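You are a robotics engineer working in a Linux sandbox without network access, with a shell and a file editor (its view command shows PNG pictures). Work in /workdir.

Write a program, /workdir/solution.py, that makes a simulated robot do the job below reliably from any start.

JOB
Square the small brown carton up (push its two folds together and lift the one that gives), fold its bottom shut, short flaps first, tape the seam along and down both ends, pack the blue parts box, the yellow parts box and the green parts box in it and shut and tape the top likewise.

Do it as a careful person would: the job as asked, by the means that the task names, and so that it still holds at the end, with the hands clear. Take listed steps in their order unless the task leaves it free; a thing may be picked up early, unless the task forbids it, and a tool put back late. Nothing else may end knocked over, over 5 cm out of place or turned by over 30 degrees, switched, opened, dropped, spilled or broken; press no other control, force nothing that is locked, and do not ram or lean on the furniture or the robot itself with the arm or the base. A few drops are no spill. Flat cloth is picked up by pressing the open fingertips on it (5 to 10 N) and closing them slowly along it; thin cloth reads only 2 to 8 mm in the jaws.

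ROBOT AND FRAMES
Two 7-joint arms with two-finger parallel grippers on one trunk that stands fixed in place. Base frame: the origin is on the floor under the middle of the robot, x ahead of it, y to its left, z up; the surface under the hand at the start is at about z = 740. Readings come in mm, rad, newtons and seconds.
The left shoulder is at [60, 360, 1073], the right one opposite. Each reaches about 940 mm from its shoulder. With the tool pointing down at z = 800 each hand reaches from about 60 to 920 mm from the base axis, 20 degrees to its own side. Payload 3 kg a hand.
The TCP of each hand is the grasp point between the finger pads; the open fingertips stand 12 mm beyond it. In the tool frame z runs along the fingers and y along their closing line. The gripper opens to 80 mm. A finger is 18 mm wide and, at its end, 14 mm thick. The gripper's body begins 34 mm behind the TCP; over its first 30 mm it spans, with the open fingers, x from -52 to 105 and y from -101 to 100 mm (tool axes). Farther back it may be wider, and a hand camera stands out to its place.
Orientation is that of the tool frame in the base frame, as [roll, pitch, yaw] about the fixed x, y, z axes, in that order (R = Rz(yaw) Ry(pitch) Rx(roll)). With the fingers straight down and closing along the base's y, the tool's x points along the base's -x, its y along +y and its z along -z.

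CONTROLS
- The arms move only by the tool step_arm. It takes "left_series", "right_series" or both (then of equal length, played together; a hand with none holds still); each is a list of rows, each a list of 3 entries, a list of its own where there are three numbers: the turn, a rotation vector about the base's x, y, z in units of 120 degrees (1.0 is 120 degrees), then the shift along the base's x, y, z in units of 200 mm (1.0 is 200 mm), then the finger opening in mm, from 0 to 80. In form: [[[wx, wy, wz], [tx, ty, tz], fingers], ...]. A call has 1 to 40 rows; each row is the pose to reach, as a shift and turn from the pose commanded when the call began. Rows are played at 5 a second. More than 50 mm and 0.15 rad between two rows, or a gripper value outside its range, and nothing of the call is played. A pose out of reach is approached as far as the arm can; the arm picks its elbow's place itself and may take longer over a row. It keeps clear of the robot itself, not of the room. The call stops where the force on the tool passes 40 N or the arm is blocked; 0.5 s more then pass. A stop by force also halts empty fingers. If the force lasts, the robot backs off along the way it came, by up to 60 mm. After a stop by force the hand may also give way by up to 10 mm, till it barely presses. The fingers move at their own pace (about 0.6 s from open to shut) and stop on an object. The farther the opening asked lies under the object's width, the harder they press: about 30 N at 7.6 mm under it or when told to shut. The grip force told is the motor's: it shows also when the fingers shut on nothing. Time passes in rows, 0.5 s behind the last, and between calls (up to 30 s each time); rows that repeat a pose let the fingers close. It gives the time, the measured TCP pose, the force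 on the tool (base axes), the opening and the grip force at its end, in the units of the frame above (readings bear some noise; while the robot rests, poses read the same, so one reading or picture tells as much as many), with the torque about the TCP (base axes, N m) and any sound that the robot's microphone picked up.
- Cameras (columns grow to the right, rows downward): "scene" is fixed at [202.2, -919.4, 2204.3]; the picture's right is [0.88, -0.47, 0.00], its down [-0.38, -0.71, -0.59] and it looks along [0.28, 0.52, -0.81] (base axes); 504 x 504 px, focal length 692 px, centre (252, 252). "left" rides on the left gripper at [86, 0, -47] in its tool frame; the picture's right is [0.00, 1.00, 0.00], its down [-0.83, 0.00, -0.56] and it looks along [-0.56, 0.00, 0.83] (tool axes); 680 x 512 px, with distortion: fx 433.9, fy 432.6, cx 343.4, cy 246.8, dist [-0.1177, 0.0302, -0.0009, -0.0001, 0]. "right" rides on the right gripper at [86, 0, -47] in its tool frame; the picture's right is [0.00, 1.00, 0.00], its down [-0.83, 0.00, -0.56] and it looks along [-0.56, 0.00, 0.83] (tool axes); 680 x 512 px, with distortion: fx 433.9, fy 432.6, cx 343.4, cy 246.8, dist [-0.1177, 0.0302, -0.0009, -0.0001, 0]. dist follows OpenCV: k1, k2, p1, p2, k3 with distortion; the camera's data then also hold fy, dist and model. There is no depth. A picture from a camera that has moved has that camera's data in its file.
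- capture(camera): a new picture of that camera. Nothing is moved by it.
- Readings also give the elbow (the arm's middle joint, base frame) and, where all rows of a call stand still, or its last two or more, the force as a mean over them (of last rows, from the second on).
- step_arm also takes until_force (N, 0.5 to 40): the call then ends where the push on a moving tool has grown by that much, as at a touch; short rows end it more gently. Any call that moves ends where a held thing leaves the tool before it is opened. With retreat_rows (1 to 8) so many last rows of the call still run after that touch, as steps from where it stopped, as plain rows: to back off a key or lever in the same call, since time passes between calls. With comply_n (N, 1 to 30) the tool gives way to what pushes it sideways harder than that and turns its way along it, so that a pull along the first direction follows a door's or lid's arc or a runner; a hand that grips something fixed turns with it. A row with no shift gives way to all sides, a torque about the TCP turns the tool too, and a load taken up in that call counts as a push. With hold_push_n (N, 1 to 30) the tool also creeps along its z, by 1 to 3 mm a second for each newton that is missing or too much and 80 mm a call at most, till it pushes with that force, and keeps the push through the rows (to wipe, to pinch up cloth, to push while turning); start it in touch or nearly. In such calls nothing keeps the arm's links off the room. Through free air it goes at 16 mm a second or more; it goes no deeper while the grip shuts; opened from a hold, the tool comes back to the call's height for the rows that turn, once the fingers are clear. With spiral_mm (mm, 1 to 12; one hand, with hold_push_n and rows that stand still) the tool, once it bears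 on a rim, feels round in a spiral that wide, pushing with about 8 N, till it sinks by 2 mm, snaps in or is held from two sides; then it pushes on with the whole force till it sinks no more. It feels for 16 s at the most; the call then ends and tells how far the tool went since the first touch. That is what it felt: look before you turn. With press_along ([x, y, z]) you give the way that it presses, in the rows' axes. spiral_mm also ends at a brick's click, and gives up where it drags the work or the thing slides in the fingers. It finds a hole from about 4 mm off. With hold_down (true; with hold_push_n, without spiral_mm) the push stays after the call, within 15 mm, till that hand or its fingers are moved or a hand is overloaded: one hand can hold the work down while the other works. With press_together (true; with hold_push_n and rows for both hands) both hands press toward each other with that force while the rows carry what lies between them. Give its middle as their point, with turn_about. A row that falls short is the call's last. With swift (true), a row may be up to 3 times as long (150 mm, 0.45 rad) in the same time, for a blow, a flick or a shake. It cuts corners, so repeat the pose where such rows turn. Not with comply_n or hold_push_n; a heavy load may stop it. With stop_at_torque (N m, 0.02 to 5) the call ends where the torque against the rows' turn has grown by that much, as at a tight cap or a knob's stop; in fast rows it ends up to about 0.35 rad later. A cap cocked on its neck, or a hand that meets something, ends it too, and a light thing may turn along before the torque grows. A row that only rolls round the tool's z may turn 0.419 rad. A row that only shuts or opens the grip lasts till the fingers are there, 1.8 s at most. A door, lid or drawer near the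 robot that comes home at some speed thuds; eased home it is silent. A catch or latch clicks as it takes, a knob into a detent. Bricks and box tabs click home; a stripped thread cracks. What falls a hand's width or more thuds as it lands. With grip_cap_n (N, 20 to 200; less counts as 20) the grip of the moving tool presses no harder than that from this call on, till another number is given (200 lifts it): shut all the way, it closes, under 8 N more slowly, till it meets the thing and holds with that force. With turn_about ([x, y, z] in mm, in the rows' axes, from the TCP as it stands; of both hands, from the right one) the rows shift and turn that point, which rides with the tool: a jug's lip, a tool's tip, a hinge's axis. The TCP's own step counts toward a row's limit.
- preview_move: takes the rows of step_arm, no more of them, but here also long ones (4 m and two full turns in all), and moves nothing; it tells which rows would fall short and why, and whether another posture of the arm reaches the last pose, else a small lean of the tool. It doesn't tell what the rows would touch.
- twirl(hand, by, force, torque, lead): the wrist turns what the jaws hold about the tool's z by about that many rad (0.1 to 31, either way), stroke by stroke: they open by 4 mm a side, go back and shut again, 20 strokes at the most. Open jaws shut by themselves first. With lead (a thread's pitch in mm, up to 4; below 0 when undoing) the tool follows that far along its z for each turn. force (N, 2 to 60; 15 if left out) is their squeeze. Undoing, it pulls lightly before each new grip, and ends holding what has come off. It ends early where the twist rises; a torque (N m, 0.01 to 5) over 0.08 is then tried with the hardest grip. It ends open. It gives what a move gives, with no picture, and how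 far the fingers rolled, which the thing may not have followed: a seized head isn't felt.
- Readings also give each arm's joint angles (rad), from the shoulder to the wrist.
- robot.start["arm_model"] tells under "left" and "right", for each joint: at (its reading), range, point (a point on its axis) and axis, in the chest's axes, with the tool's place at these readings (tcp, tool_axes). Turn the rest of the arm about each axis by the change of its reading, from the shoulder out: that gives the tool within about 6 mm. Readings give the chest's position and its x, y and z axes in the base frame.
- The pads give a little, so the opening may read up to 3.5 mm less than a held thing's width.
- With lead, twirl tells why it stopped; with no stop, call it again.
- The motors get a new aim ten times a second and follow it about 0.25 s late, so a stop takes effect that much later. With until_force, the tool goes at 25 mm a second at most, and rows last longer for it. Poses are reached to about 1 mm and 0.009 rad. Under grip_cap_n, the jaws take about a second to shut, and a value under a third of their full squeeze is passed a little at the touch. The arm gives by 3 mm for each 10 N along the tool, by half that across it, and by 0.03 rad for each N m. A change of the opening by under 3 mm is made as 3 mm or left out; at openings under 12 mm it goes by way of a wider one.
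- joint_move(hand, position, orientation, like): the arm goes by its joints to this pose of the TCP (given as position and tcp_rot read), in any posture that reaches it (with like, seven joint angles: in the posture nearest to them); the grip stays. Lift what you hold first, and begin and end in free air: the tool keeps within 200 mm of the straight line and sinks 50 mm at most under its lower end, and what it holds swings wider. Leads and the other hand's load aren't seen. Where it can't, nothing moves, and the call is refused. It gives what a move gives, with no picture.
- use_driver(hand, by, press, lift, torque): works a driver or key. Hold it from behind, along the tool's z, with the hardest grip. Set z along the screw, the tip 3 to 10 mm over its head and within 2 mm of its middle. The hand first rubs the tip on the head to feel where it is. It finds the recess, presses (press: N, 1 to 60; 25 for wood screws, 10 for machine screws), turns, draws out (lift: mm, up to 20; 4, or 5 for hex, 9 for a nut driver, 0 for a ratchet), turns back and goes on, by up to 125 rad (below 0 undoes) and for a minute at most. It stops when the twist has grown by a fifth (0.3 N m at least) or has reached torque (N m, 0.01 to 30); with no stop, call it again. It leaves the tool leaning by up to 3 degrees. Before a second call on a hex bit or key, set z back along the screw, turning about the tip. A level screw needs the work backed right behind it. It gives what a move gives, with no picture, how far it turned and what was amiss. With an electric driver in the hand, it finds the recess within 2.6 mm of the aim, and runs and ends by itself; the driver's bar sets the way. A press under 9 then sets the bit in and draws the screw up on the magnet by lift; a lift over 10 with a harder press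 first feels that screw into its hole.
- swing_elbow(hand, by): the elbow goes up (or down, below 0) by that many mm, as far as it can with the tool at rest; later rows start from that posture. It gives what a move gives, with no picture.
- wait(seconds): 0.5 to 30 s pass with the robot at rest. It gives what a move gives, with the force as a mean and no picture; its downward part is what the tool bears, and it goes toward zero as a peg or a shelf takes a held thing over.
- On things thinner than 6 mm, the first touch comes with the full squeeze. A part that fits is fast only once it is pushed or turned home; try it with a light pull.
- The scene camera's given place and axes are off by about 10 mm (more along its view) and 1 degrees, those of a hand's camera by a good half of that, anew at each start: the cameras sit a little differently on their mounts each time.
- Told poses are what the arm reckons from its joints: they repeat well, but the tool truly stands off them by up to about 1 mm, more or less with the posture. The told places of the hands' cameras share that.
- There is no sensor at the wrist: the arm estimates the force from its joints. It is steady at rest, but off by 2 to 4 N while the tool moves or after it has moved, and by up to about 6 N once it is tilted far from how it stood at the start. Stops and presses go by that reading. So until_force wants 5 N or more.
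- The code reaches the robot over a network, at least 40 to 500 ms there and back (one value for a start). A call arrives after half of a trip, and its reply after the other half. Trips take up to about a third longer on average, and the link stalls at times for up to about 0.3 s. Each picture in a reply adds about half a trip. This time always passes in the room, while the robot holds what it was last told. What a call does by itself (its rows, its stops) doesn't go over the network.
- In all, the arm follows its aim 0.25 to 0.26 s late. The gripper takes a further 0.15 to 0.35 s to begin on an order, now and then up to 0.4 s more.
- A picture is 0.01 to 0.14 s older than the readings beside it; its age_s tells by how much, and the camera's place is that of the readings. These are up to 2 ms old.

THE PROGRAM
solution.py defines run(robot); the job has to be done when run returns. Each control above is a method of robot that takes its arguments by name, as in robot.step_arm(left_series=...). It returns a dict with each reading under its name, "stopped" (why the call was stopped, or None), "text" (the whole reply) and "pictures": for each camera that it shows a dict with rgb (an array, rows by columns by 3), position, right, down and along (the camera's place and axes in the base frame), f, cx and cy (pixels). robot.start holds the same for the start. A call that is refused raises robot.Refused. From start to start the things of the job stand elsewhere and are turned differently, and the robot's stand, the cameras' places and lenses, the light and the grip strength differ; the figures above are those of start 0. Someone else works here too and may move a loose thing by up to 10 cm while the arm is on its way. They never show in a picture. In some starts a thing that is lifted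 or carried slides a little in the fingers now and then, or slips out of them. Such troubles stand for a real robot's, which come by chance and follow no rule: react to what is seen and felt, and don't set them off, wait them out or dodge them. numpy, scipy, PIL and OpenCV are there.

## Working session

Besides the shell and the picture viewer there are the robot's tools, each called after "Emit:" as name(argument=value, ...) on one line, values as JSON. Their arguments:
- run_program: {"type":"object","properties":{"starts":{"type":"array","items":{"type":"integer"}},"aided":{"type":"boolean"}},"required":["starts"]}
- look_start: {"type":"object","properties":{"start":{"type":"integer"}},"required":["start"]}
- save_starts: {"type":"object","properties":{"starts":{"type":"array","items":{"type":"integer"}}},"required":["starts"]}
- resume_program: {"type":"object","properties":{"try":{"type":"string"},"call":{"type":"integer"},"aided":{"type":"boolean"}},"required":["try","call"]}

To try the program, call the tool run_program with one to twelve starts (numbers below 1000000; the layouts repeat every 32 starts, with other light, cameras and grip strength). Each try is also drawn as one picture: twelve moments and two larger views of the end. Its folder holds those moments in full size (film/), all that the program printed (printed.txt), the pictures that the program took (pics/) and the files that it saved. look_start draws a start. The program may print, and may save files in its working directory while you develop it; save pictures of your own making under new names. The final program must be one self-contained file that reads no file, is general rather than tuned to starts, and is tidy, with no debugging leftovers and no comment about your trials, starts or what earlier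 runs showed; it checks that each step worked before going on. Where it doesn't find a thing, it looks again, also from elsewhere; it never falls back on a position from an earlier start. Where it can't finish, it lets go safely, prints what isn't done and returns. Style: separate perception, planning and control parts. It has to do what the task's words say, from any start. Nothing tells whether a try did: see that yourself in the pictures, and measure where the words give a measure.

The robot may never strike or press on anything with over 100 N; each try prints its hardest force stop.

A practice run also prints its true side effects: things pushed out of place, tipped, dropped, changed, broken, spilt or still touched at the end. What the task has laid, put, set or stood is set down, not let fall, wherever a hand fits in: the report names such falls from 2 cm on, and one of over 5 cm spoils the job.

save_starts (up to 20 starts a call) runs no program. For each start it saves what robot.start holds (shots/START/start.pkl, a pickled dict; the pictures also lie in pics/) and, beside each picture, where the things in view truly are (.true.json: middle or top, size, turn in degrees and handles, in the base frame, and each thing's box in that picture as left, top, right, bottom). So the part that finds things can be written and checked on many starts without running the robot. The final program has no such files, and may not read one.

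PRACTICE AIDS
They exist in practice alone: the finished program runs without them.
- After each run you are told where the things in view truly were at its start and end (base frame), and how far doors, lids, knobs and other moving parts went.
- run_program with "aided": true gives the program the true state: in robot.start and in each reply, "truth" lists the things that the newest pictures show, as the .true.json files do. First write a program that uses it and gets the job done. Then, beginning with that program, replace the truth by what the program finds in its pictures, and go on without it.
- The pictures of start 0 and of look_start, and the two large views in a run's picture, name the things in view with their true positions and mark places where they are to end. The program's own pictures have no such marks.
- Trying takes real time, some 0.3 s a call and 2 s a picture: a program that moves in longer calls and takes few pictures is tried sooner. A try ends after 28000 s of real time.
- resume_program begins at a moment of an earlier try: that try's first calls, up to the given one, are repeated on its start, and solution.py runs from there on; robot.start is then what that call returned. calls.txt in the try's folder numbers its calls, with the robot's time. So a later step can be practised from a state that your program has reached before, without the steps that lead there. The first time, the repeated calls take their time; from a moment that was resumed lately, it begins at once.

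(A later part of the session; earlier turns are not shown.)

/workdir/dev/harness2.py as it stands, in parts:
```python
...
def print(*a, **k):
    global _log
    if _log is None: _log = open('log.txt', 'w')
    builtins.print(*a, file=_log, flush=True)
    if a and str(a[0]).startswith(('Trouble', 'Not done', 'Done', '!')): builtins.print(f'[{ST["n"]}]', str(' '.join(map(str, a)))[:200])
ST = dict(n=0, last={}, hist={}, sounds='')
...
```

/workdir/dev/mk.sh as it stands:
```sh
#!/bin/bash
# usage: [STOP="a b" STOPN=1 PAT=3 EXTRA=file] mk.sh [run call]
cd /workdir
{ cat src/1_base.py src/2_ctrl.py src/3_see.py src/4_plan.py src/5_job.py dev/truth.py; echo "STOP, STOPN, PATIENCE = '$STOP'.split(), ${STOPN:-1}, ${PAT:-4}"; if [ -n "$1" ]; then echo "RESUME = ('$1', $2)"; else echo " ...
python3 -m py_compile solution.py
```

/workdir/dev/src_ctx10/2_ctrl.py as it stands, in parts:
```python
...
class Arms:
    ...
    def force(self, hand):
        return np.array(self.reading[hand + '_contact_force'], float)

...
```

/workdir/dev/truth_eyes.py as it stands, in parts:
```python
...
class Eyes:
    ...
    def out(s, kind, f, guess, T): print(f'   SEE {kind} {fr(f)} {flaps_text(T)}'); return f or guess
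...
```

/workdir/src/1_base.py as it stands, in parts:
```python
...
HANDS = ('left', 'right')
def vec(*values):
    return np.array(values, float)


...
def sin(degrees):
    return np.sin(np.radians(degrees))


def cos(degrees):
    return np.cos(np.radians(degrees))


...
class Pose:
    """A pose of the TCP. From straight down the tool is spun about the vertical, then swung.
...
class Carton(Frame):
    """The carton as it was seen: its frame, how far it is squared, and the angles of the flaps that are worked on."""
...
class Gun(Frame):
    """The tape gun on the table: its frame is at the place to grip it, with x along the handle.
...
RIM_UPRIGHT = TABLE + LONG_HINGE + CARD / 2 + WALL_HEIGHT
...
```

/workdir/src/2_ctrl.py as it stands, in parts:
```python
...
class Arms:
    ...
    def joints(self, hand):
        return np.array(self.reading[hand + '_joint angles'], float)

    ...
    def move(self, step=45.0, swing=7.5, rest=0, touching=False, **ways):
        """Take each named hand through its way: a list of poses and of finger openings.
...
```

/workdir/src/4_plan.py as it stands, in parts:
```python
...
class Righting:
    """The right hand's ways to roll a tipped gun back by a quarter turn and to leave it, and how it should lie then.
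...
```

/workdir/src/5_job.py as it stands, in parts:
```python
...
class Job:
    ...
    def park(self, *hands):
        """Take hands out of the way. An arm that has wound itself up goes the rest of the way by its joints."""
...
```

Emit:
resume_program(try="082_start221", call=389)

```text
start 221: the program ran to its end; ended at 831 s after 16 calls; force stops 0; side effects: none; picture: runs/086_start221/film.png
truly, at the start (base frame, mm): small brown carton middle [730.0, -150.0, 742.0], turned -90.0 degrees; blue parts box middle [608.0, 138.0, 760.0], turned -161.0 degrees; small brown carton inside top [685.0, -150.0, 828.0], turned -90.0 degrees; yellow parts box middle [747.0, 131.0, 760.0], turned -110.0 degrees; green parts box middle [893.0, 164.0, 760.0], turned -91.0 degrees; small brown carton left bottom flap middle [640.0, -115.0, 749.0], turned to 0.0 degrees (shut 90.0, open 0.0); small brown carton front bottom flap middle [636.0, -150.0, 742.0], turned to 0.0 degrees (shut 90.0, open 0.0); red button middle [640.0, 330.0, 746.0], turned -90.0 degrees; small brown carton back bottom flap middle [636.0, -320.0, 752.0], turned to 0.0 degrees (shut 90.0, open 0.0); cream shaft socket middle [633.0, 409.0, 750.0], turned -80.0 degrees; small brown carton left wall middle [730.0, -115.0, 749.0], turned to 2.0 degrees (shut 90.0, open 0.0); small brown carton right bottom flap middle [640.0, -355.0, 745.0], turned to -0.0 degrees (shut 90.0, open 0.0); blue upper shell middle [760.0, 310.0, 750.0], turned 5.0 degrees; small brown carton back wall middle [730.0, -320.0, 752.0], turned to 178.0 degrees (shut 90.0, open 0.0); white catch middle [699.0, 415.0, 745.0], turned -105.0 degrees; small brown carton right wall middle [730.0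, -355.0, 745.0], turned to 2.0 degrees (shut 90.0, open 0.0)
truly, at the end (base frame, mm): small brown carton middle [655.0, -303.0, 792.0], turned 171.0 degrees; yellow parts box middle [762.0, -211.0, 767.0], turned -101.0 degrees; green parts box middle [672.0, -199.0, 763.0], turned -100.0 degrees; red tape gun middle [734.0, -656.0, 767.0], turned 29.0 degrees; cream shaft socket middle [633.0, 409.0, 750.0], turned -80.0 degrees; red button middle [640.0, 330.0, 746.0], turned -90.0 degrees; small brown carton front top flap middle [661.0, -269.0, 869.0], turned to 52.6 degrees (shut 90.0, open 0.0); yellow lock block middle [620.0, 505.0, 748.0], turned -70.0 degrees; white catch middle [699.0, 415.0, 745.0], turned -105.0 degrees; small brown carton front bottom flap middle [662.0, -260.0, 742.0], turned to 90.0 degrees (shut 90.0, open 0.0); blue upper shell middle [760.0, 310.0, 750.0], turned 5.0 degrees; small brown carton left top flap middle [746.0, -230.0, 841.0], turned to 88.0 degrees (shut 90.0, open 0.0); small brown carton right top flap middle [591.0, -204.0, 841.0], turned to 88.0 degrees (shut 90.0, open 0.0)
truly, parts that move: small brown carton left bottom flap turns from 90 (shut) to 0 (open) degrees: 0 at the start, 0 to 0 on the way, 0 at the end; small brown carton front bottom flap turns from 90 (shut) to 0 (open) degrees: 0 at the start, 0 to 90 on the way, 90 at the end; small brown carton back bottom flap turns from 90 (shut) to 0 (open) degrees: 0 at the start, 0 to 0 on the way, 0 at the end; small brown carton left wall turns from 90 (shut) to 0 (open) degrees: 2 at the start, 2 to 2 on the way, 2 at the end; small brown carton right bottom flap turns from 90 (shut) to 0 (open) degrees: -0 at the start, -0 to -0 on the way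, -0 at the end; small brown carton back wall turns from 90 (shut) to 0 (open) degrees: 178 at the start, 178 to 178 on the way, 178 at the end; small brown carton right wall turns from 90 (shut) to 0 (open) degrees: 2 at the start, 2 to 2 on the way, 2 at the end; small brown carton front top flap turns from 90 (shut) to 0 (open) degrees: 52.6 at the start, 52.6 to 52.6 on the way, 52.6 at the end
-480 -15 [ 564.5 -434.1  787. ] every row is in reach
-480 0 [ 552.2 -432.4  787. ] every row is in reach
-480 15 [ 539.9 -434.   787. ] every row is in reach
-480 30 [ 528.4 -438.7  787. ] every row is in reach
-480 45 [ 518.5 -446.2  787. ] every row is in reach
-540 -15 [ 564.5 -494.1  787. ] every row is in reach
-540 0 [ 552.2 -492.4  787. ] every row is in reach
-540 15 [ 539.9 -494.   787. ] every row is in reach
-540 30 [ 528.4 -498.7  787. ] every row is in reach
-540 45 [ 518.5 -506.2  787. ] every row is in reach
-600 -15 [ 564.5 -554.1  787. ] every row is in reach
-600 0 [ 552.2 -552.4  787. ] every row is in reach
-600 15 [ 539.9 -554.   787. ] every row is in reach
-600 30 [ 528.4 -558.7  787. ] every row is in reach
-600 45 [ 518.5 -566.2  787. ] every row is in reach
```

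```bash
cd /workdir && cat > dev/x8.py <<'E'
def experiment(job):
    global GUN_OVER_BRINK
    arms = job.arms; job.carton = Carton((667, -217, RIM_UPRIGHT), 81, 88); job.park(*HANDS)
    builtins.print([np.round(j['range'], 2).tolist() for j in arms.robot.start['arm_model']['right']['joints']] if 'arm_model' in arms.robot.start and 'joints' in arms.robot.start['arm_model']['right'] else str(arms.robot.start.get('arm_model'))[:300])
    for y, yaw in ((-540, 30), (-600, 30), (-480, 30), (-540, 10), (-600, 10), (-600, -5), (-560, 50)):
        GUN_OVER_BRINK = Gun(vec(533, y, 0) + 95 * vec(cos(yaw), sin(yaw), 0), yaw, 2)
        r = Righting(GUN_OVER_BRINK, None); out = []
        try:
            arms.move(right=[60, Pose((610, -700, 930), spin=29), Pose((540, -560, 850), spin=29), r.way[0] + 10 * Z]); out.append(arms.joints('right'))
            arms.move(right=r.way[1:], step=10, swing=3, rest=1, touching=True); out.append(arms.joints('right'))
            arms.move(right=r.way_off, step=8); out.append(arms.joints('right'))
        except Trouble as t: out.append(str(t)[70:150])
        n = ST['n']; job.park('right')
        builtins.print(y, yaw, *[o if isinstance(o, str) else np.round(o, 2).tolist() for o in out[1:]], ST['n'] - n)
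E
EXTRA=dev/x8.py dev/mk.sh
```

```text
(no output)
```

Emit:
resume_program(try="082_start221", call=389)

```text
start 221: the program ran to its end; ended at 996 s after 40 calls; force stops 2, the hardest at 46 N; side effects: none; picture: runs/087_start221/film.png
truly, at the start (base frame, mm): small brown carton middle [730.0, -150.0, 742.0], turned -90.0 degrees; blue parts box middle [608.0, 138.0, 760.0], turned -161.0 degrees; small brown carton inside top [685.0, -150.0, 828.0], turned -90.0 degrees; yellow parts box middle [747.0, 131.0, 760.0], turned -110.0 degrees; green parts box middle [893.0, 164.0, 760.0], turned -91.0 degrees; small brown carton left bottom flap middle [640.0, -115.0, 749.0], turned to 0.0 degrees (shut 90.0, open 0.0); small brown carton front bottom flap middle [636.0, -150.0, 742.0], turned to 0.0 degrees (shut 90.0, open 0.0); red button middle [640.0, 330.0, 746.0], turned -90.0 degrees; small brown carton back bottom flap middle [636.0, -320.0, 752.0], turned to 0.0 degrees (shut 90.0, open 0.0); cream shaft socket middle [633.0, 409.0, 750.0], turned -80.0 degrees; small brown carton left wall middle [730.0, -115.0, 749.0], turned to 2.0 degrees (shut 90.0, open 0.0); small brown carton right bottom flap middle [640.0, -355.0, 745.0], turned to -0.0 degrees (shut 90.0, open 0.0); blue upper shell middle [760.0, 310.0, 750.0], turned 5.0 degrees; small brown carton back wall middle [730.0, -320.0, 752.0], turned to 178.0 degrees (shut 90.0, open 0.0); white catch middle [699.0, 415.0, 745.0], turned -105.0 degrees; small brown carton right wall middle [730.0, -355.0, 745.0], turned to 2.0 degrees (shut 90.0, open 0.0)
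truly, at the end (base frame, mm): small brown carton middle [655.0, -303.0, 792.0], turned 171.0 degrees; yellow parts box middle [762.0, -211.0, 767.0], turned -101.0 degrees; green parts box middle [672.0, -199.0, 763.0], turned -100.0 degrees; cream shaft socket middle [633.0, 409.0, 750.0], turned -80.0 degrees; red button middle [640.0, 330.0, 746.0], turned -90.0 degrees; yellow lock block middle [620.0, 505.0, 748.0], turned -70.0 degrees; white catch middle [699.0, 415.0, 745.0], turned -105.0 degrees; small brown carton front top flap middle [661.0, -269.0, 869.0], turned to 52.6 degrees (shut 90.0, open 0.0); blue upper shell middle [760.0, 310.0, 750.0], turned 5.0 degrees; red tape gun middle [734.0, -656.0, 767.0], turned 29.0 degrees
truly, parts that move: small brown carton left bottom flap turns from 90 (shut) to 0 (open) degrees: 0 at the start, 0 to 89.7 on the way, 89.7 at the end; small brown carton front bottom flap turns from 90 (shut) to 0 (open) degrees: 0 at the start, 0 to 90 on the way, 90 at the end; small brown carton back bottom flap turns from 90 (shut) to 0 (open) degrees: 0 at the start, 0 to 0 on the way, 0 at the end; small brown carton left wall turns from 90 (shut) to 0 (open) degrees: 2 at the start, 2 to 2 on the way, 2 at the end; small brown carton right bottom flap turns from 90 (shut) to 0 (open) degrees: -0 at the start, -0 to -0 on the way, -0 at the end; small brown carton back wall turns from 90 (shut) to 0 (open) degrees: 178 at the start, 90.7 to 178 on the way, 90.7 at the end; small brown carton right wall turns from 90 (shut) to 0 (open) degrees: 2 at the start, 2 to 89.3 on the way, 89.3 at the end; small brown carton front top flap turns from 90 (shut) to 0 (open) degrees: 52.6 at the start, 52.6 to 52.6 on the way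, 52.6 at the end
{'left': {'at': [0.21136, -0.10838, 0.09634, 2.22669, 0.01222, 1.02259, 0.30159], 'range': [[-2.86234, 2.86234], [-1.72788, 1.72788], [-2.86234, 2.86234], [0.10472, 3.03687], [-2.86234, 2.86234], [-0.57596, 3.12414], [-3.64774, 2.07694]], 'point': [[60.0, 360.0, 0.0], [60.0, 360.0, 0.0], [26.6, 367.
-540 30 [0.23, 0.71, -0.1, 2.44, -1.95, 1.51, 1.6] [0.31, 0.8, 0.01, 2.43, -1.79, 1.59, 1.65] 2
-600 30 [1.1, 1.72, -0.72, 2.2, 1.67, -0.58, -1.07] rm can: row 2 (row 2: joint 2, 6 at its end (1 is at the shoulder); short by 9.0 2
-480 30 [1.75, 1.72, -0.97, 2.52, -0.29, 0.26, 0.9] [1.76, 1.48, -0.89, 2.47, -0.57, 0.53, 1.14] 2
-540 10 [1.45, 1.61, -1.01, 2.33, -0.23, 0.55, 0.74] [1.45, 1.45, -0.92, 2.24, -0.4, 0.77, 0.9] 2
-600 10 [1.36, 1.73, -1.03, 2.34, -0.18, 0.4, 0.71] l passed its limit at 40 N (the readings are from after the stop); the commanded 2
-600 -5 ol passed its limit at 46 N (the readings are from after the stop); the commande 2
-560 50 [-0.48, 0.71, 0.26, 2.64, -2.72, 1.81, 1.49] [-0.36, 0.85, 0.28, 2.7, -2.58, 2.01, 1.59] 2
```

```bash
cd /workdir && sed -i 's/^GUN_OVER_BRINK = .*/GUN_OVER_BRINK = Gun((BRINK + 57, -498), 20, 2)/' src/4_plan.py && cat > dev/x8.py <<'E'
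def experiment(job):
    arms = job.arms; job.carton = Carton((667, -217, RIM_UPRIGHT), 81, 88); job.park(*HANDS)
    r = Righting(GUN_OVER_BRINK, None); builtins.print(r.way[0].p, r.way[-1].p)
    for x, y, yaw in ((610, -700, 29), (700, -600, 0), (520, -600, -40), (650, -480, 70), (750, -650, 140), (560, -450, -70), (500, -750, 20)):
        out = []
        try:
            arms.move(right=[60, Pose((x, y, 1000), spin=yaw), Pose((x, y, 860), spin=yaw)])
            arms.move(right=[r.way[0] + 100 * Z, r.way[0] + 20 * Z, *r.way[1:]], step=10, swing=3, rest=1, touching=True); out.append(arms.joints('right'))
            arms.move(right=r.way_off, step=8); out.append(arms.joints('right')); f = arms.force('right')
        except Trouble as t: out.append(str(t)[70:150])
        n = ST['n']; job.park('right')
        builtins.print(x, y, yaw, *[o if isinstance(o, str) else np.round(o, 2).tolist() for o in out], f, ST['n'] - n)
E
EXTRA=dev/x8.py dev/mk.sh
```

```text
(no output)
```

Emit:
resume_program(try="082_start221", call=389)

```text
start 221: the program ran to its end; ended at 1060 s after 44 calls; force stops 0; side effects: none; picture: runs/088_start221/film.png
truly, at the start (base frame, mm): small brown carton middle [730.0, -150.0, 742.0], turned -90.0 degrees; blue parts box middle [608.0, 138.0, 760.0], turned -161.0 degrees; small brown carton inside top [685.0, -150.0, 828.0], turned -90.0 degrees; yellow parts box middle [747.0, 131.0, 760.0], turned -110.0 degrees; green parts box middle [893.0, 164.0, 760.0], turned -91.0 degrees; small brown carton left bottom flap middle [640.0, -115.0, 749.0], turned to 0.0 degrees (shut 90.0, open 0.0); small brown carton front bottom flap middle [636.0, -150.0, 742.0], turned to 0.0 degrees (shut 90.0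, open 0.0); red button middle [640.0, 330.0, 746.0], turned -90.0 degrees; small brown carton back bottom flap middle [636.0, -320.0, 752.0], turned to 0.0 degrees (shut 90.0, open 0.0); cream shaft socket middle [633.0, 409.0, 750.0], turned -80.0 degrees; small brown carton left wall middle [730.0, -115.0, 749.0], turned to 2.0 degrees (shut 90.0, open 0.0); small brown carton right bottom flap middle [640.0, -355.0, 745.0], turned to -0.0 degrees (shut 90.0, open 0.0); blue upper shell middle [760.0, 310.0, 750.0], turned 5.0 degrees; small brown carton back wall middle [730.0, -320.0, 752.0], turned to 178.0 degrees (shut 90.0, open 0.0); white catch middle [699.0, 415.0, 745.0], turned -105.0 degrees; small brown carton right wall middle [730.0, -355.0, 745.0], turned to 2.0 degrees (shut 90.0, open 0.0)
truly, at the end (base frame, mm): small brown carton middle [655.0, -303.0, 792.0], turned 171.0 degrees; yellow parts box middle [762.0, -211.0, 767.0], turned -101.0 degrees; green parts box middle [672.0, -199.0, 763.0], turned -100.0 degrees; cream shaft socket middle [633.0, 409.0, 750.0], turned -80.0 degrees; red button middle [640.0, 330.0, 746.0], turned -90.0 degrees; yellow lock block middle [620.0, 505.0, 748.0], turned -70.0 degrees; white catch middle [699.0, 415.0, 745.0], turned -105.0 degrees; small brown carton front top flap middle [661.0, -269.0, 869.0], turned to 52.6 degrees (shut 90.0, open 0.0); blue upper shell middle [760.0, 310.0, 750.0], turned 5.0 degrees; red tape gun middle [734.0, -656.0, 767.0], turned 29.0 degrees
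truly, parts that move: small brown carton left bottom flap turns from 90 (shut) to 0 (open) degrees: 0 at the start, 0 to 89.7 on the way, 89.7 at the end; small brown carton front bottom flap turns from 90 (shut) to 0 (open) degrees: 0 at the start, 0 to 90 on the way, 90 at the end; small brown carton back bottom flap turns from 90 (shut) to 0 (open) degrees: 0 at the start, 0 to 0 on the way, 0 at the end; small brown carton left wall turns from 90 (shut) to 0 (open) degrees: 2 at the start, 2 to 2 on the way, 2 at the end; small brown carton right bottom flap turns from 90 (shut) to 0 (open) degrees: -0 at the start, -0 to -0 on the way, -0 at the end; small brown carton back wall turns from 90 (shut) to 0 (open) degrees: 178 at the start, 90.7 to 178 on the way, 90.7 at the end; small brown carton right wall turns from 90 (shut) to 0 (open) degrees: 2 at the start, 2 to 89.3 on the way, 89.3 at the end; small brown carton front top flap turns from 90 (shut) to 0 (open) degrees: 52.6 at the start, 52.6 to 52.6 on the way, 52.6 at the end
[ 519.9 -530.4  758.6] [ 503.6 -485.7  787. ]
610 -700 29 [1.62, 1.72, -0.96, 2.48, -0.14, 0.33, 0.76] [1.64, 1.5, -0.9, 2.42, -0.44, 0.57, 1.01] [ 2.3 -5.2 -0.5] 2
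700 -600 0 [1.62, 1.72, -0.96, 2.48, -0.16, 0.33, 0.77] [1.64, 1.5, -0.9, 2.42, -0.43, 0.57, 1.01] [ 1.  -3.5  0. ] 2
520 -600 -40 [1.59, 1.67, -0.98, 2.47, -0.29, 0.35, 0.87] [1.59, 1.46, -0.9, 2.41, -0.52, 0.61, 1.08] [ 2.5 -5.2 -1.4] 2
650 -480 70 [1.62, 1.72, -0.96, 2.48, -0.15, 0.34, 0.77] [1.63, 1.5, -0.9, 2.42, -0.44, 0.58, 1.02] [ 2.4 -3.5 -1.7] 2
750 -650 140 [1.63, 1.72, -0.96, 2.48, -0.14, 0.34, 0.75] [1.63, 1.5, -0.9, 2.42, -0.43, 0.58, 1.0] [ 3.8 -2.5 -1.9] 2
560 -450 -70 [1.07, 1.03, -0.78, 2.37, -1.33, 0.91, 1.49] [1.14, 1.04, -0.65, 2.34, -1.16, 1.02, 1.46] [ 4.2 -4.8 -0.9] 2
500 -750 20 [1.62, 1.72, -0.96, 2.48, -0.15, 0.33, 0.77] [1.63, 1.5, -0.9, 2.42, -0.44, 0.58, 1.01] [ 0.4 -4.9 -2.5] 2
```

```bash
cd /workdir; ls dev; wc -l src/*; cat dev/mk.sh; cat dev/x7.py; ls runs | tail -8
```

```text
ALL
base.py
calib0.py
col.py
crop.py
dry.py
e1.py
e2.py
e3.py
e4.py
e5.py
e6.py
e7.py
ed.py
fake.py
farprob.py
final.py
final_ctx13a.py
final_try.py
flaps.py
guns.pkl
harness.py
harness2.py
kin.py
lay.py
load.py
mk.sh
mk2.sh
mont.py
pics.py
plantest.py
plantest2.py
see.py
sheet.py
show.py
slides.py
src_ctx10
src_ctx12
src_ctx13a
src_ctx5
src_ctx6
src_ctx7
src_ctx8
src_ctx9
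test_box.py
test_carton.py
test_cast.py
test_gun.py
test_seed.py
test_slide.py
test_tape.py
test_things.py
trk.py
truth.py
truth_eyes.py
walls.py
x1.py
x2.py
x3.py
x4.py
x5.py
x6.py
x7.py
x8.py
   209 src/1_base.py
   125 src/2_ctrl.py
   624 src/3_see.py
   515 src/4_plan.py
   687 src/5_job.py
  2160 total
#!/bin/bash
# usage: [STOP="a b" STOPN=1 PAT=3 EXTRA=file] mk.sh [run call]
cd /workdir
{ cat src/1_base.py src/2_ctrl.py src/3_see.py src/4_plan.py src/5_job.py dev/truth.py; echo "STOP, STOPN, PATIENCE = '$STOP'.split(), ${STOPN:-1}, ${PAT:-4}"; if [ -n "$1" ]; then echo "RESUME = ('$1', $2)"; else echo "RESUME = None"; fi; cat dev/harness2.py $EXTRA; } > solution.py
python3 -m py_compile solution.py
def experiment(job):
    job.taped = {RIM_BOTTOM_UP}; job.boxes = {}; job.carton = Carton((667, -217, RIM_UPRIGHT), 81, 88, (45, 80, 45, 80))
    job.gun_home = job.gun = Gun((690, -615), 3); job.clutter = np.zeros(MAP_SHAPE, bool)
    job.run()
082_start221
082_start222
083_start221
084_start221
085_start221
086_start221
087_start221
088_start221
```

```bash
cd /workdir; cat src/1_base.py src/2_ctrl.py
```

```text
"""Square up a flat carton, close and tape its bottom, pack three boxes, close and tape its top.

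Lengths are in mm, angles in degrees and forces in N, in the robot's base frame unless noted.
The parts of this file: geometry, known shapes, control, perception, planning, the job.
"""
import contextlib
import functools
import itertools

import cv2
import numpy as np
from scipy.optimize import least_squares
from scipy.spatial.transform import Rotation

# ======================================================================================
# Geometry
# ======================================================================================

X, Y, Z = np.eye(3)
HANDS = ('left', 'right')


def vec(*values):
    return np.array(values, float)


def unit(v):
    return v / np.linalg.norm(v, axis=-1, keepdims=True)


def sin(degrees):
    return np.sin(np.radians(degrees))


def cos(degrees):
    return np.cos(np.radians(degrees))


def wrap(degrees, period=360):
    return (degrees + period / 2) % period - period / 2


def heading(v):
    return np.degrees(np.arctan2(v[..., 1], v[..., 0]))


def turn(rotvec):
    """The rotation matrix of a rotation vector given in degrees."""
    return Rotation.from_rotvec(rotvec, degrees=True).as_matrix()


def rotvec_of(matrix):
    return Rotation.from_matrix(matrix).as_rotvec(degrees=True)


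TOOL_DOWN = np.diag([-1.0, 1.0, -1.0])


class Pose:
    """A pose of the TCP. From straight down the tool is spun about the vertical, then swung.

    The spin is not wrapped, so that it also says which way round the wrist has to go.
    """

    def __init__(self, p, swing=(0, 0), spin=0):
        self.p, self.swing, self.spin = np.array(p, float), np.array(swing, float), float(spin)
        self.R = turn([*self.swing, 0]) @ turn(self.spin * Z) @ TOOL_DOWN

    @classmethod
    def leaning(cls, p, toward, lean, spin):
        """The fingers point `lean` degrees off straight down, toward the heading `toward`."""
        return cls(p, lean * vec(sin(toward), -cos(toward)), spin)

    @classmethod
    def from_matrix(cls, p, R, spin_near):
        z = R[:, 2]
        bare = cls.leaning(p, heading(z), np.degrees(np.arccos(np.clip(-z[2], -1, 1))), 0)
        spin = heading((TOOL_DOWN @ bare.R.T @ R @ TOOL_DOWN)[:, 0])
        return cls(p, bare.swing, spin_near + wrap(spin - spin_near))

    def __add__(self, shift):
        return Pose(self.p + shift, self.swing, self.spin)

    def blend(self, other, share):
        return Pose(self.p + share * (other.p - self.p), self.swing + share * (other.swing - self.swing),
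                    self.spin + share * (other.spin - self.spin))

    def points(self, local):
        return self.p + np.asarray(local, float) @ self.R.T


class Frame:
    """An upright frame: a place and a turn about the vertical."""

    def __init__(self, p, yaw):
        self.p, self.yaw = np.array(p, float), float(yaw)
        self.R = turn(self.yaw * Z)

    def points(self, local):
        return self.p + np.asarray(local, float) @ self.R.T

    def local(self, points):
        return (np.asarray(points, float) - self.p) @ self.R

    def moved(self, shift=(0, 0, 0), yaw=0):
        return Frame(self.points(shift), self.yaw + yaw)

    def pose(self, point, toward=0, lean=0, spin=0, by=(0, 0, 0)):
        """The pose that brings the tool's point `by` to this frame's `point`."""
        pose = Pose.leaning(self.points(point), toward + self.yaw, lean, spin + self.yaw)
        return pose + -pose.R @ np.asarray(by, float)


class Carton(Frame):
    """The carton as it was seen: its frame, how far it is squared, and the angles of the flaps that are worked on."""

    def __init__(self, p, yaw, opening, flaps=(0, 0, 0, 0)):
        super().__init__(p, yaw)
        self.opening, self.flaps = opening, np.array(flaps, float)

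    def with_flaps(self, angles):
        """The carton with other angles of some flaps, given by their index."""
        return Carton(self.p, self.yaw, self.opening, [angles.get(index, now) for index, now in enumerate(self.flaps)])


class Box(Frame):
    """A parts box as it lies: its frame is in the middle of its underside."""

    def __init__(self, p, yaw, size):
        super().__init__(p, yaw)
        self.size = size

    def outline(self):
        return self.points(rectangle(self.size[0] / 2, self.size[1] / 2))


class Gun(Frame):
    """The tape gun on the table: its frame is at the place to grip it, with x along the handle.

    `tipped` counts the quarter turns about the handle from lying on its plate: 1 or -1 onto an edge, 2 onto its back.
    """

    def __init__(self, p, yaw, tipped=0):
        height, pitch = GUN_LIES[tipped]
        super().__init__((*p[:2], TABLE + height), yaw)
        self.tipped, self.tilt = tipped, turn(-pitch * Y) @ turn(90 * tipped * X)


def rectangle(x, y):
    """The corners of a level rectangle; x and y are each a half size or a pair of bounds."""
    (x0, x1), (y0, y1) = [v if np.ndim(v) else (-v, v) for v in (x, y)]
    return np.array([(x0, y0, 0), (x1, y0, 0), (x1, y1, 0), (x0, y1, 0)], float)


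def hull(*outlines):
    points = np.vstack(outlines)
    return points[cv2.convexHull(points[:, :2].astype(np.float32), returnPoints=False)[:, 0]]


def over_rectangle(x, y):
    """Points spread over a level rectangle with these half sizes."""
    return np.array([(a, b, 0) for a in np.linspace(-x, x, 7) for b in np.linspace(-y, y, 4)])


# ======================================================================================
# Known shapes
# ======================================================================================

TABLE, BRINK = 740.0, 552.0

# The carton. Squared, its frame has x across the seam, y along it and z up, with the origin
# between the hinges of the two upper short flaps.
HALF_LENGTH, HALF_WIDTH, WALL_HEIGHT = 122.0, 86.5, 94.0
FLAP, LONG_HINGE, CARD = 85.0, 4.0, 3.3
RIM_BOTTOM_UP = TABLE + FLAP + LONG_HINGE + WALL_HEIGHT
RIM_UPRIGHT = TABLE + LONG_HINGE + CARD / 2 + WALL_HEIGHT
# Its flaps are numbered: the long ones by the side of x that they are on, the short ones by the end of y.
LONG_FLAP, SHORT_FLAP = {-1: 0, 1: 2}, {1: 1, -1: 3}
FLAP_NOTCH, FLAP_REACH = 3.3, 85.5
# Flat or lying, its frame is on the table under the lower wall, with x along the tube.
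LEFT_FOLD, RIGHT_FOLD, SHORT_WALL = 120.0, -291.5, 170.0

BOX = vec(110, 52, 40)
COLOURS = ('blue', 'yellow', 'green')

# The tape gun: the middle of its roll, its handle's width and depth, how far its plate is from the handle,
# and the handle's height and slope for each way that it can lie.
GUN_HUB, GUN_HANDLE, GUN_PLATE = vec(75, 26.5, 0), (22.0, 34.0), 29.0
GUN_LIES = {0: (GUN_PLATE, 0.0), 1: (23.5, 6.3), -1: (52.0, 21.5), 2: (24.7, 3.7)}

# Points of the hand and of the held tape gun, in the tool frame.
TIP = vec(0, 0, 12)
TIP_CAMERA_SIDE, TIP_FAR_SIDE = vec(9, 0, 12), vec(-9, 0, 12)
ROLLER = vec(-178, -33, 0)

# The map of what lies on the table.
MAP_ORIGIN, MAP_CELL, MAP_SHAPE = vec(480, -420), 2.0, (280, 450)


def map_cells(points):
    return np.round((points[..., :2] - MAP_ORIGIN) / MAP_CELL).astype(int)


def map_distances(outlines, taken=None):
    """For each cell of the map, how far it is from these outlines and from the cells that are taken."""
    free = np.ones(MAP_SHAPE, np.uint8) if taken is None else (~taken).astype(np.uint8)
    for outline in outlines:
        cv2.fillConvexPoly(free, map_cells(outline)[:, ::-1].astype(np.int32), 0)
    return MAP_CELL * np.minimum(cv2.distanceTransform(free, cv2.DIST_L2, 3), 100)


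# ======================================================================================
# Control
# ======================================================================================

class Trouble(Exception):
    """A step did not go as it should."""

    weight = 1


class DeadEnd(Trouble):
    """A thing was not found from anywhere, or no way to get at it."""

    weight = 5


class OutOfReach(Trouble):
    """An arm fell short of a pose."""


class Slip(Trouble):
    """What was held has left the fingers."""


class Arms:
    """Moves the two hands along poses and keeps the newest readings."""

    def __init__(self, robot):
        self.robot = robot
        self.reading = robot.start
        self.aim = {hand: self.measured(hand, 0) for hand in HANDS}
        self.opening = {hand: 80.0 for hand in HANDS}

    def measured(self, hand, spin_near=None):
        R = Rotation.from_euler('xyz', self.reading[hand + '_tcp_rot']).as_matrix()
        spin_near = self.aim[hand].spin if spin_near is None else spin_near
        return Pose.from_matrix(self.reading[hand + '_position'], R, spin_near)

    def gap(self, hand):
        return self.reading[hand + '_finger_gap']

    def joints(self, hand):
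        return np.array(self.reading[hand + '_joint angles'], float)

    def lag(self, hand):
        """How far what the hand presses on keeps it from its aim."""
        return self.measured(hand).p - self.aim[hand].p

    def move(self, step=45.0, swing=7.5, rest=0, touching=False, **ways):
        """Take each named hand through its way: a list of poses and of finger openings.

        An opening holds from the pose before it on. `step` and `swing` limit a row, `rest`
        adds rows at the end. Unless `touching`, the hands are taken to end in free air.
        """
        options = {key: ways.pop(key) for key in list(ways) if key not in HANDS}
        rows = {hand: self._rows(hand, way, step, swing) for hand, way in ways.items()}
        count = max(map(len, rows.values())) + rest
        rows = {hand: own + own[-1:] * (count - len(own)) for hand, own in rows.items()}
        for first in range(0, count, 40):
            if self._play({hand: own[first:first + 40] for hand, own in rows.items()}, options):
                return True
        if not touching:
            self.aim.update({hand: self.measured(hand) for hand in rows})
        return False

    def grip(self, hand, opening):
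        self.move(**{hand: [opening]}, rest=4, touching=True)
        return self.gap(hand)

    def take_posture(self, hand, pose, joints):
        """Let the arm go by its joints to a pose, in the posture nearest to these angles, unless it has them."""
        if np.abs(self.joints(hand) - joints).max() > 0.15:
            orientation = Rotation.from_matrix(pose.R).as_euler('xyz').tolist()
            with contextlib.suppress(self.robot.Refused):
                self.reading = self.robot.joint_move(hand=hand, position=pose.p.tolist(), orientation=orientation,
                                                     like=list(joints))
                self.aim[hand] = self.measured(hand, pose.spin)

    def _rows(self, hand, way, step, swing):
        pose, opening, rows = self.aim[hand], self.opening[hand], []
        for item in way if isinstance(way, list) else [way]:
            if isinstance(item, Pose):
                needed = max(np.linalg.norm(item.p - pose.p) / step, self._sweep(pose, item) / swing)
                count = max(int(np.ceil(needed)), 1)
                rows += [(pose.blend(item, (k + 1) / count), opening) for k in range(count)]
                pose = item
            else:
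                opening = float(item)
        if not rows or rows[-1][1] != opening:
            rows.append((pose, opening))
        return rows

    @staticmethod
    def _sweep(start, end):
        """The fastest rate of turning on the way from one pose to another, per whole way."""
        turns = [start.blend(end, share).R for share in np.linspace(0, 1, 7)]
        return 6 * max(np.linalg.norm(rotvec_of(b @ a.T)) for a, b in zip(turns, turns[1:]))

    def _play(self, rows, options):
        """Play one call. True if it ended at a touch that was asked for."""
        series = {hand + '_series': [[(rotvec_of(pose.R @ self.aim[hand].R.T) / 120).tolist(),
                                      ((pose.p - self.aim[hand].p) / 200).tolist(), opening]
                                     for pose, opening in own] for hand, own in rows.items()}
        try:
            self.reading = self.robot.step_arm(**series, **options)
        except self.robot.Refused as refusal:
            raise Trouble(f'a move was refused ({refusal})') from refusal
        short = [key for key in self.reading if 'out of reach' in key]
        halted = self.reading['stopped'] or (short and f'{short[0]}: {self.reading[short[0]]}')
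        for hand, own in rows.items():
            pose, self.opening[hand] = own[-1]
            if halted:
                here = self.measured(hand)
                nearest = min([self.aim[hand]] + [row[0] for row in own], key=lambda row: np.linalg.norm(
                    row.p - here.p) + 3 * np.linalg.norm(rotvec_of(row.R @ here.R.T)))
                pose = self.measured(hand, nearest.spin)
            self.aim[hand] = pose
        if halted and 'left the tool' in halted:
            raise Slip('the held thing has slipped out')
        if halted and (short or 'until_force' not in options):
            kind = Trouble if self.reading['stopped'] else OutOfReach
            raise kind(f'a move was halted ({halted[:160]})')
        return bool(halted)
```

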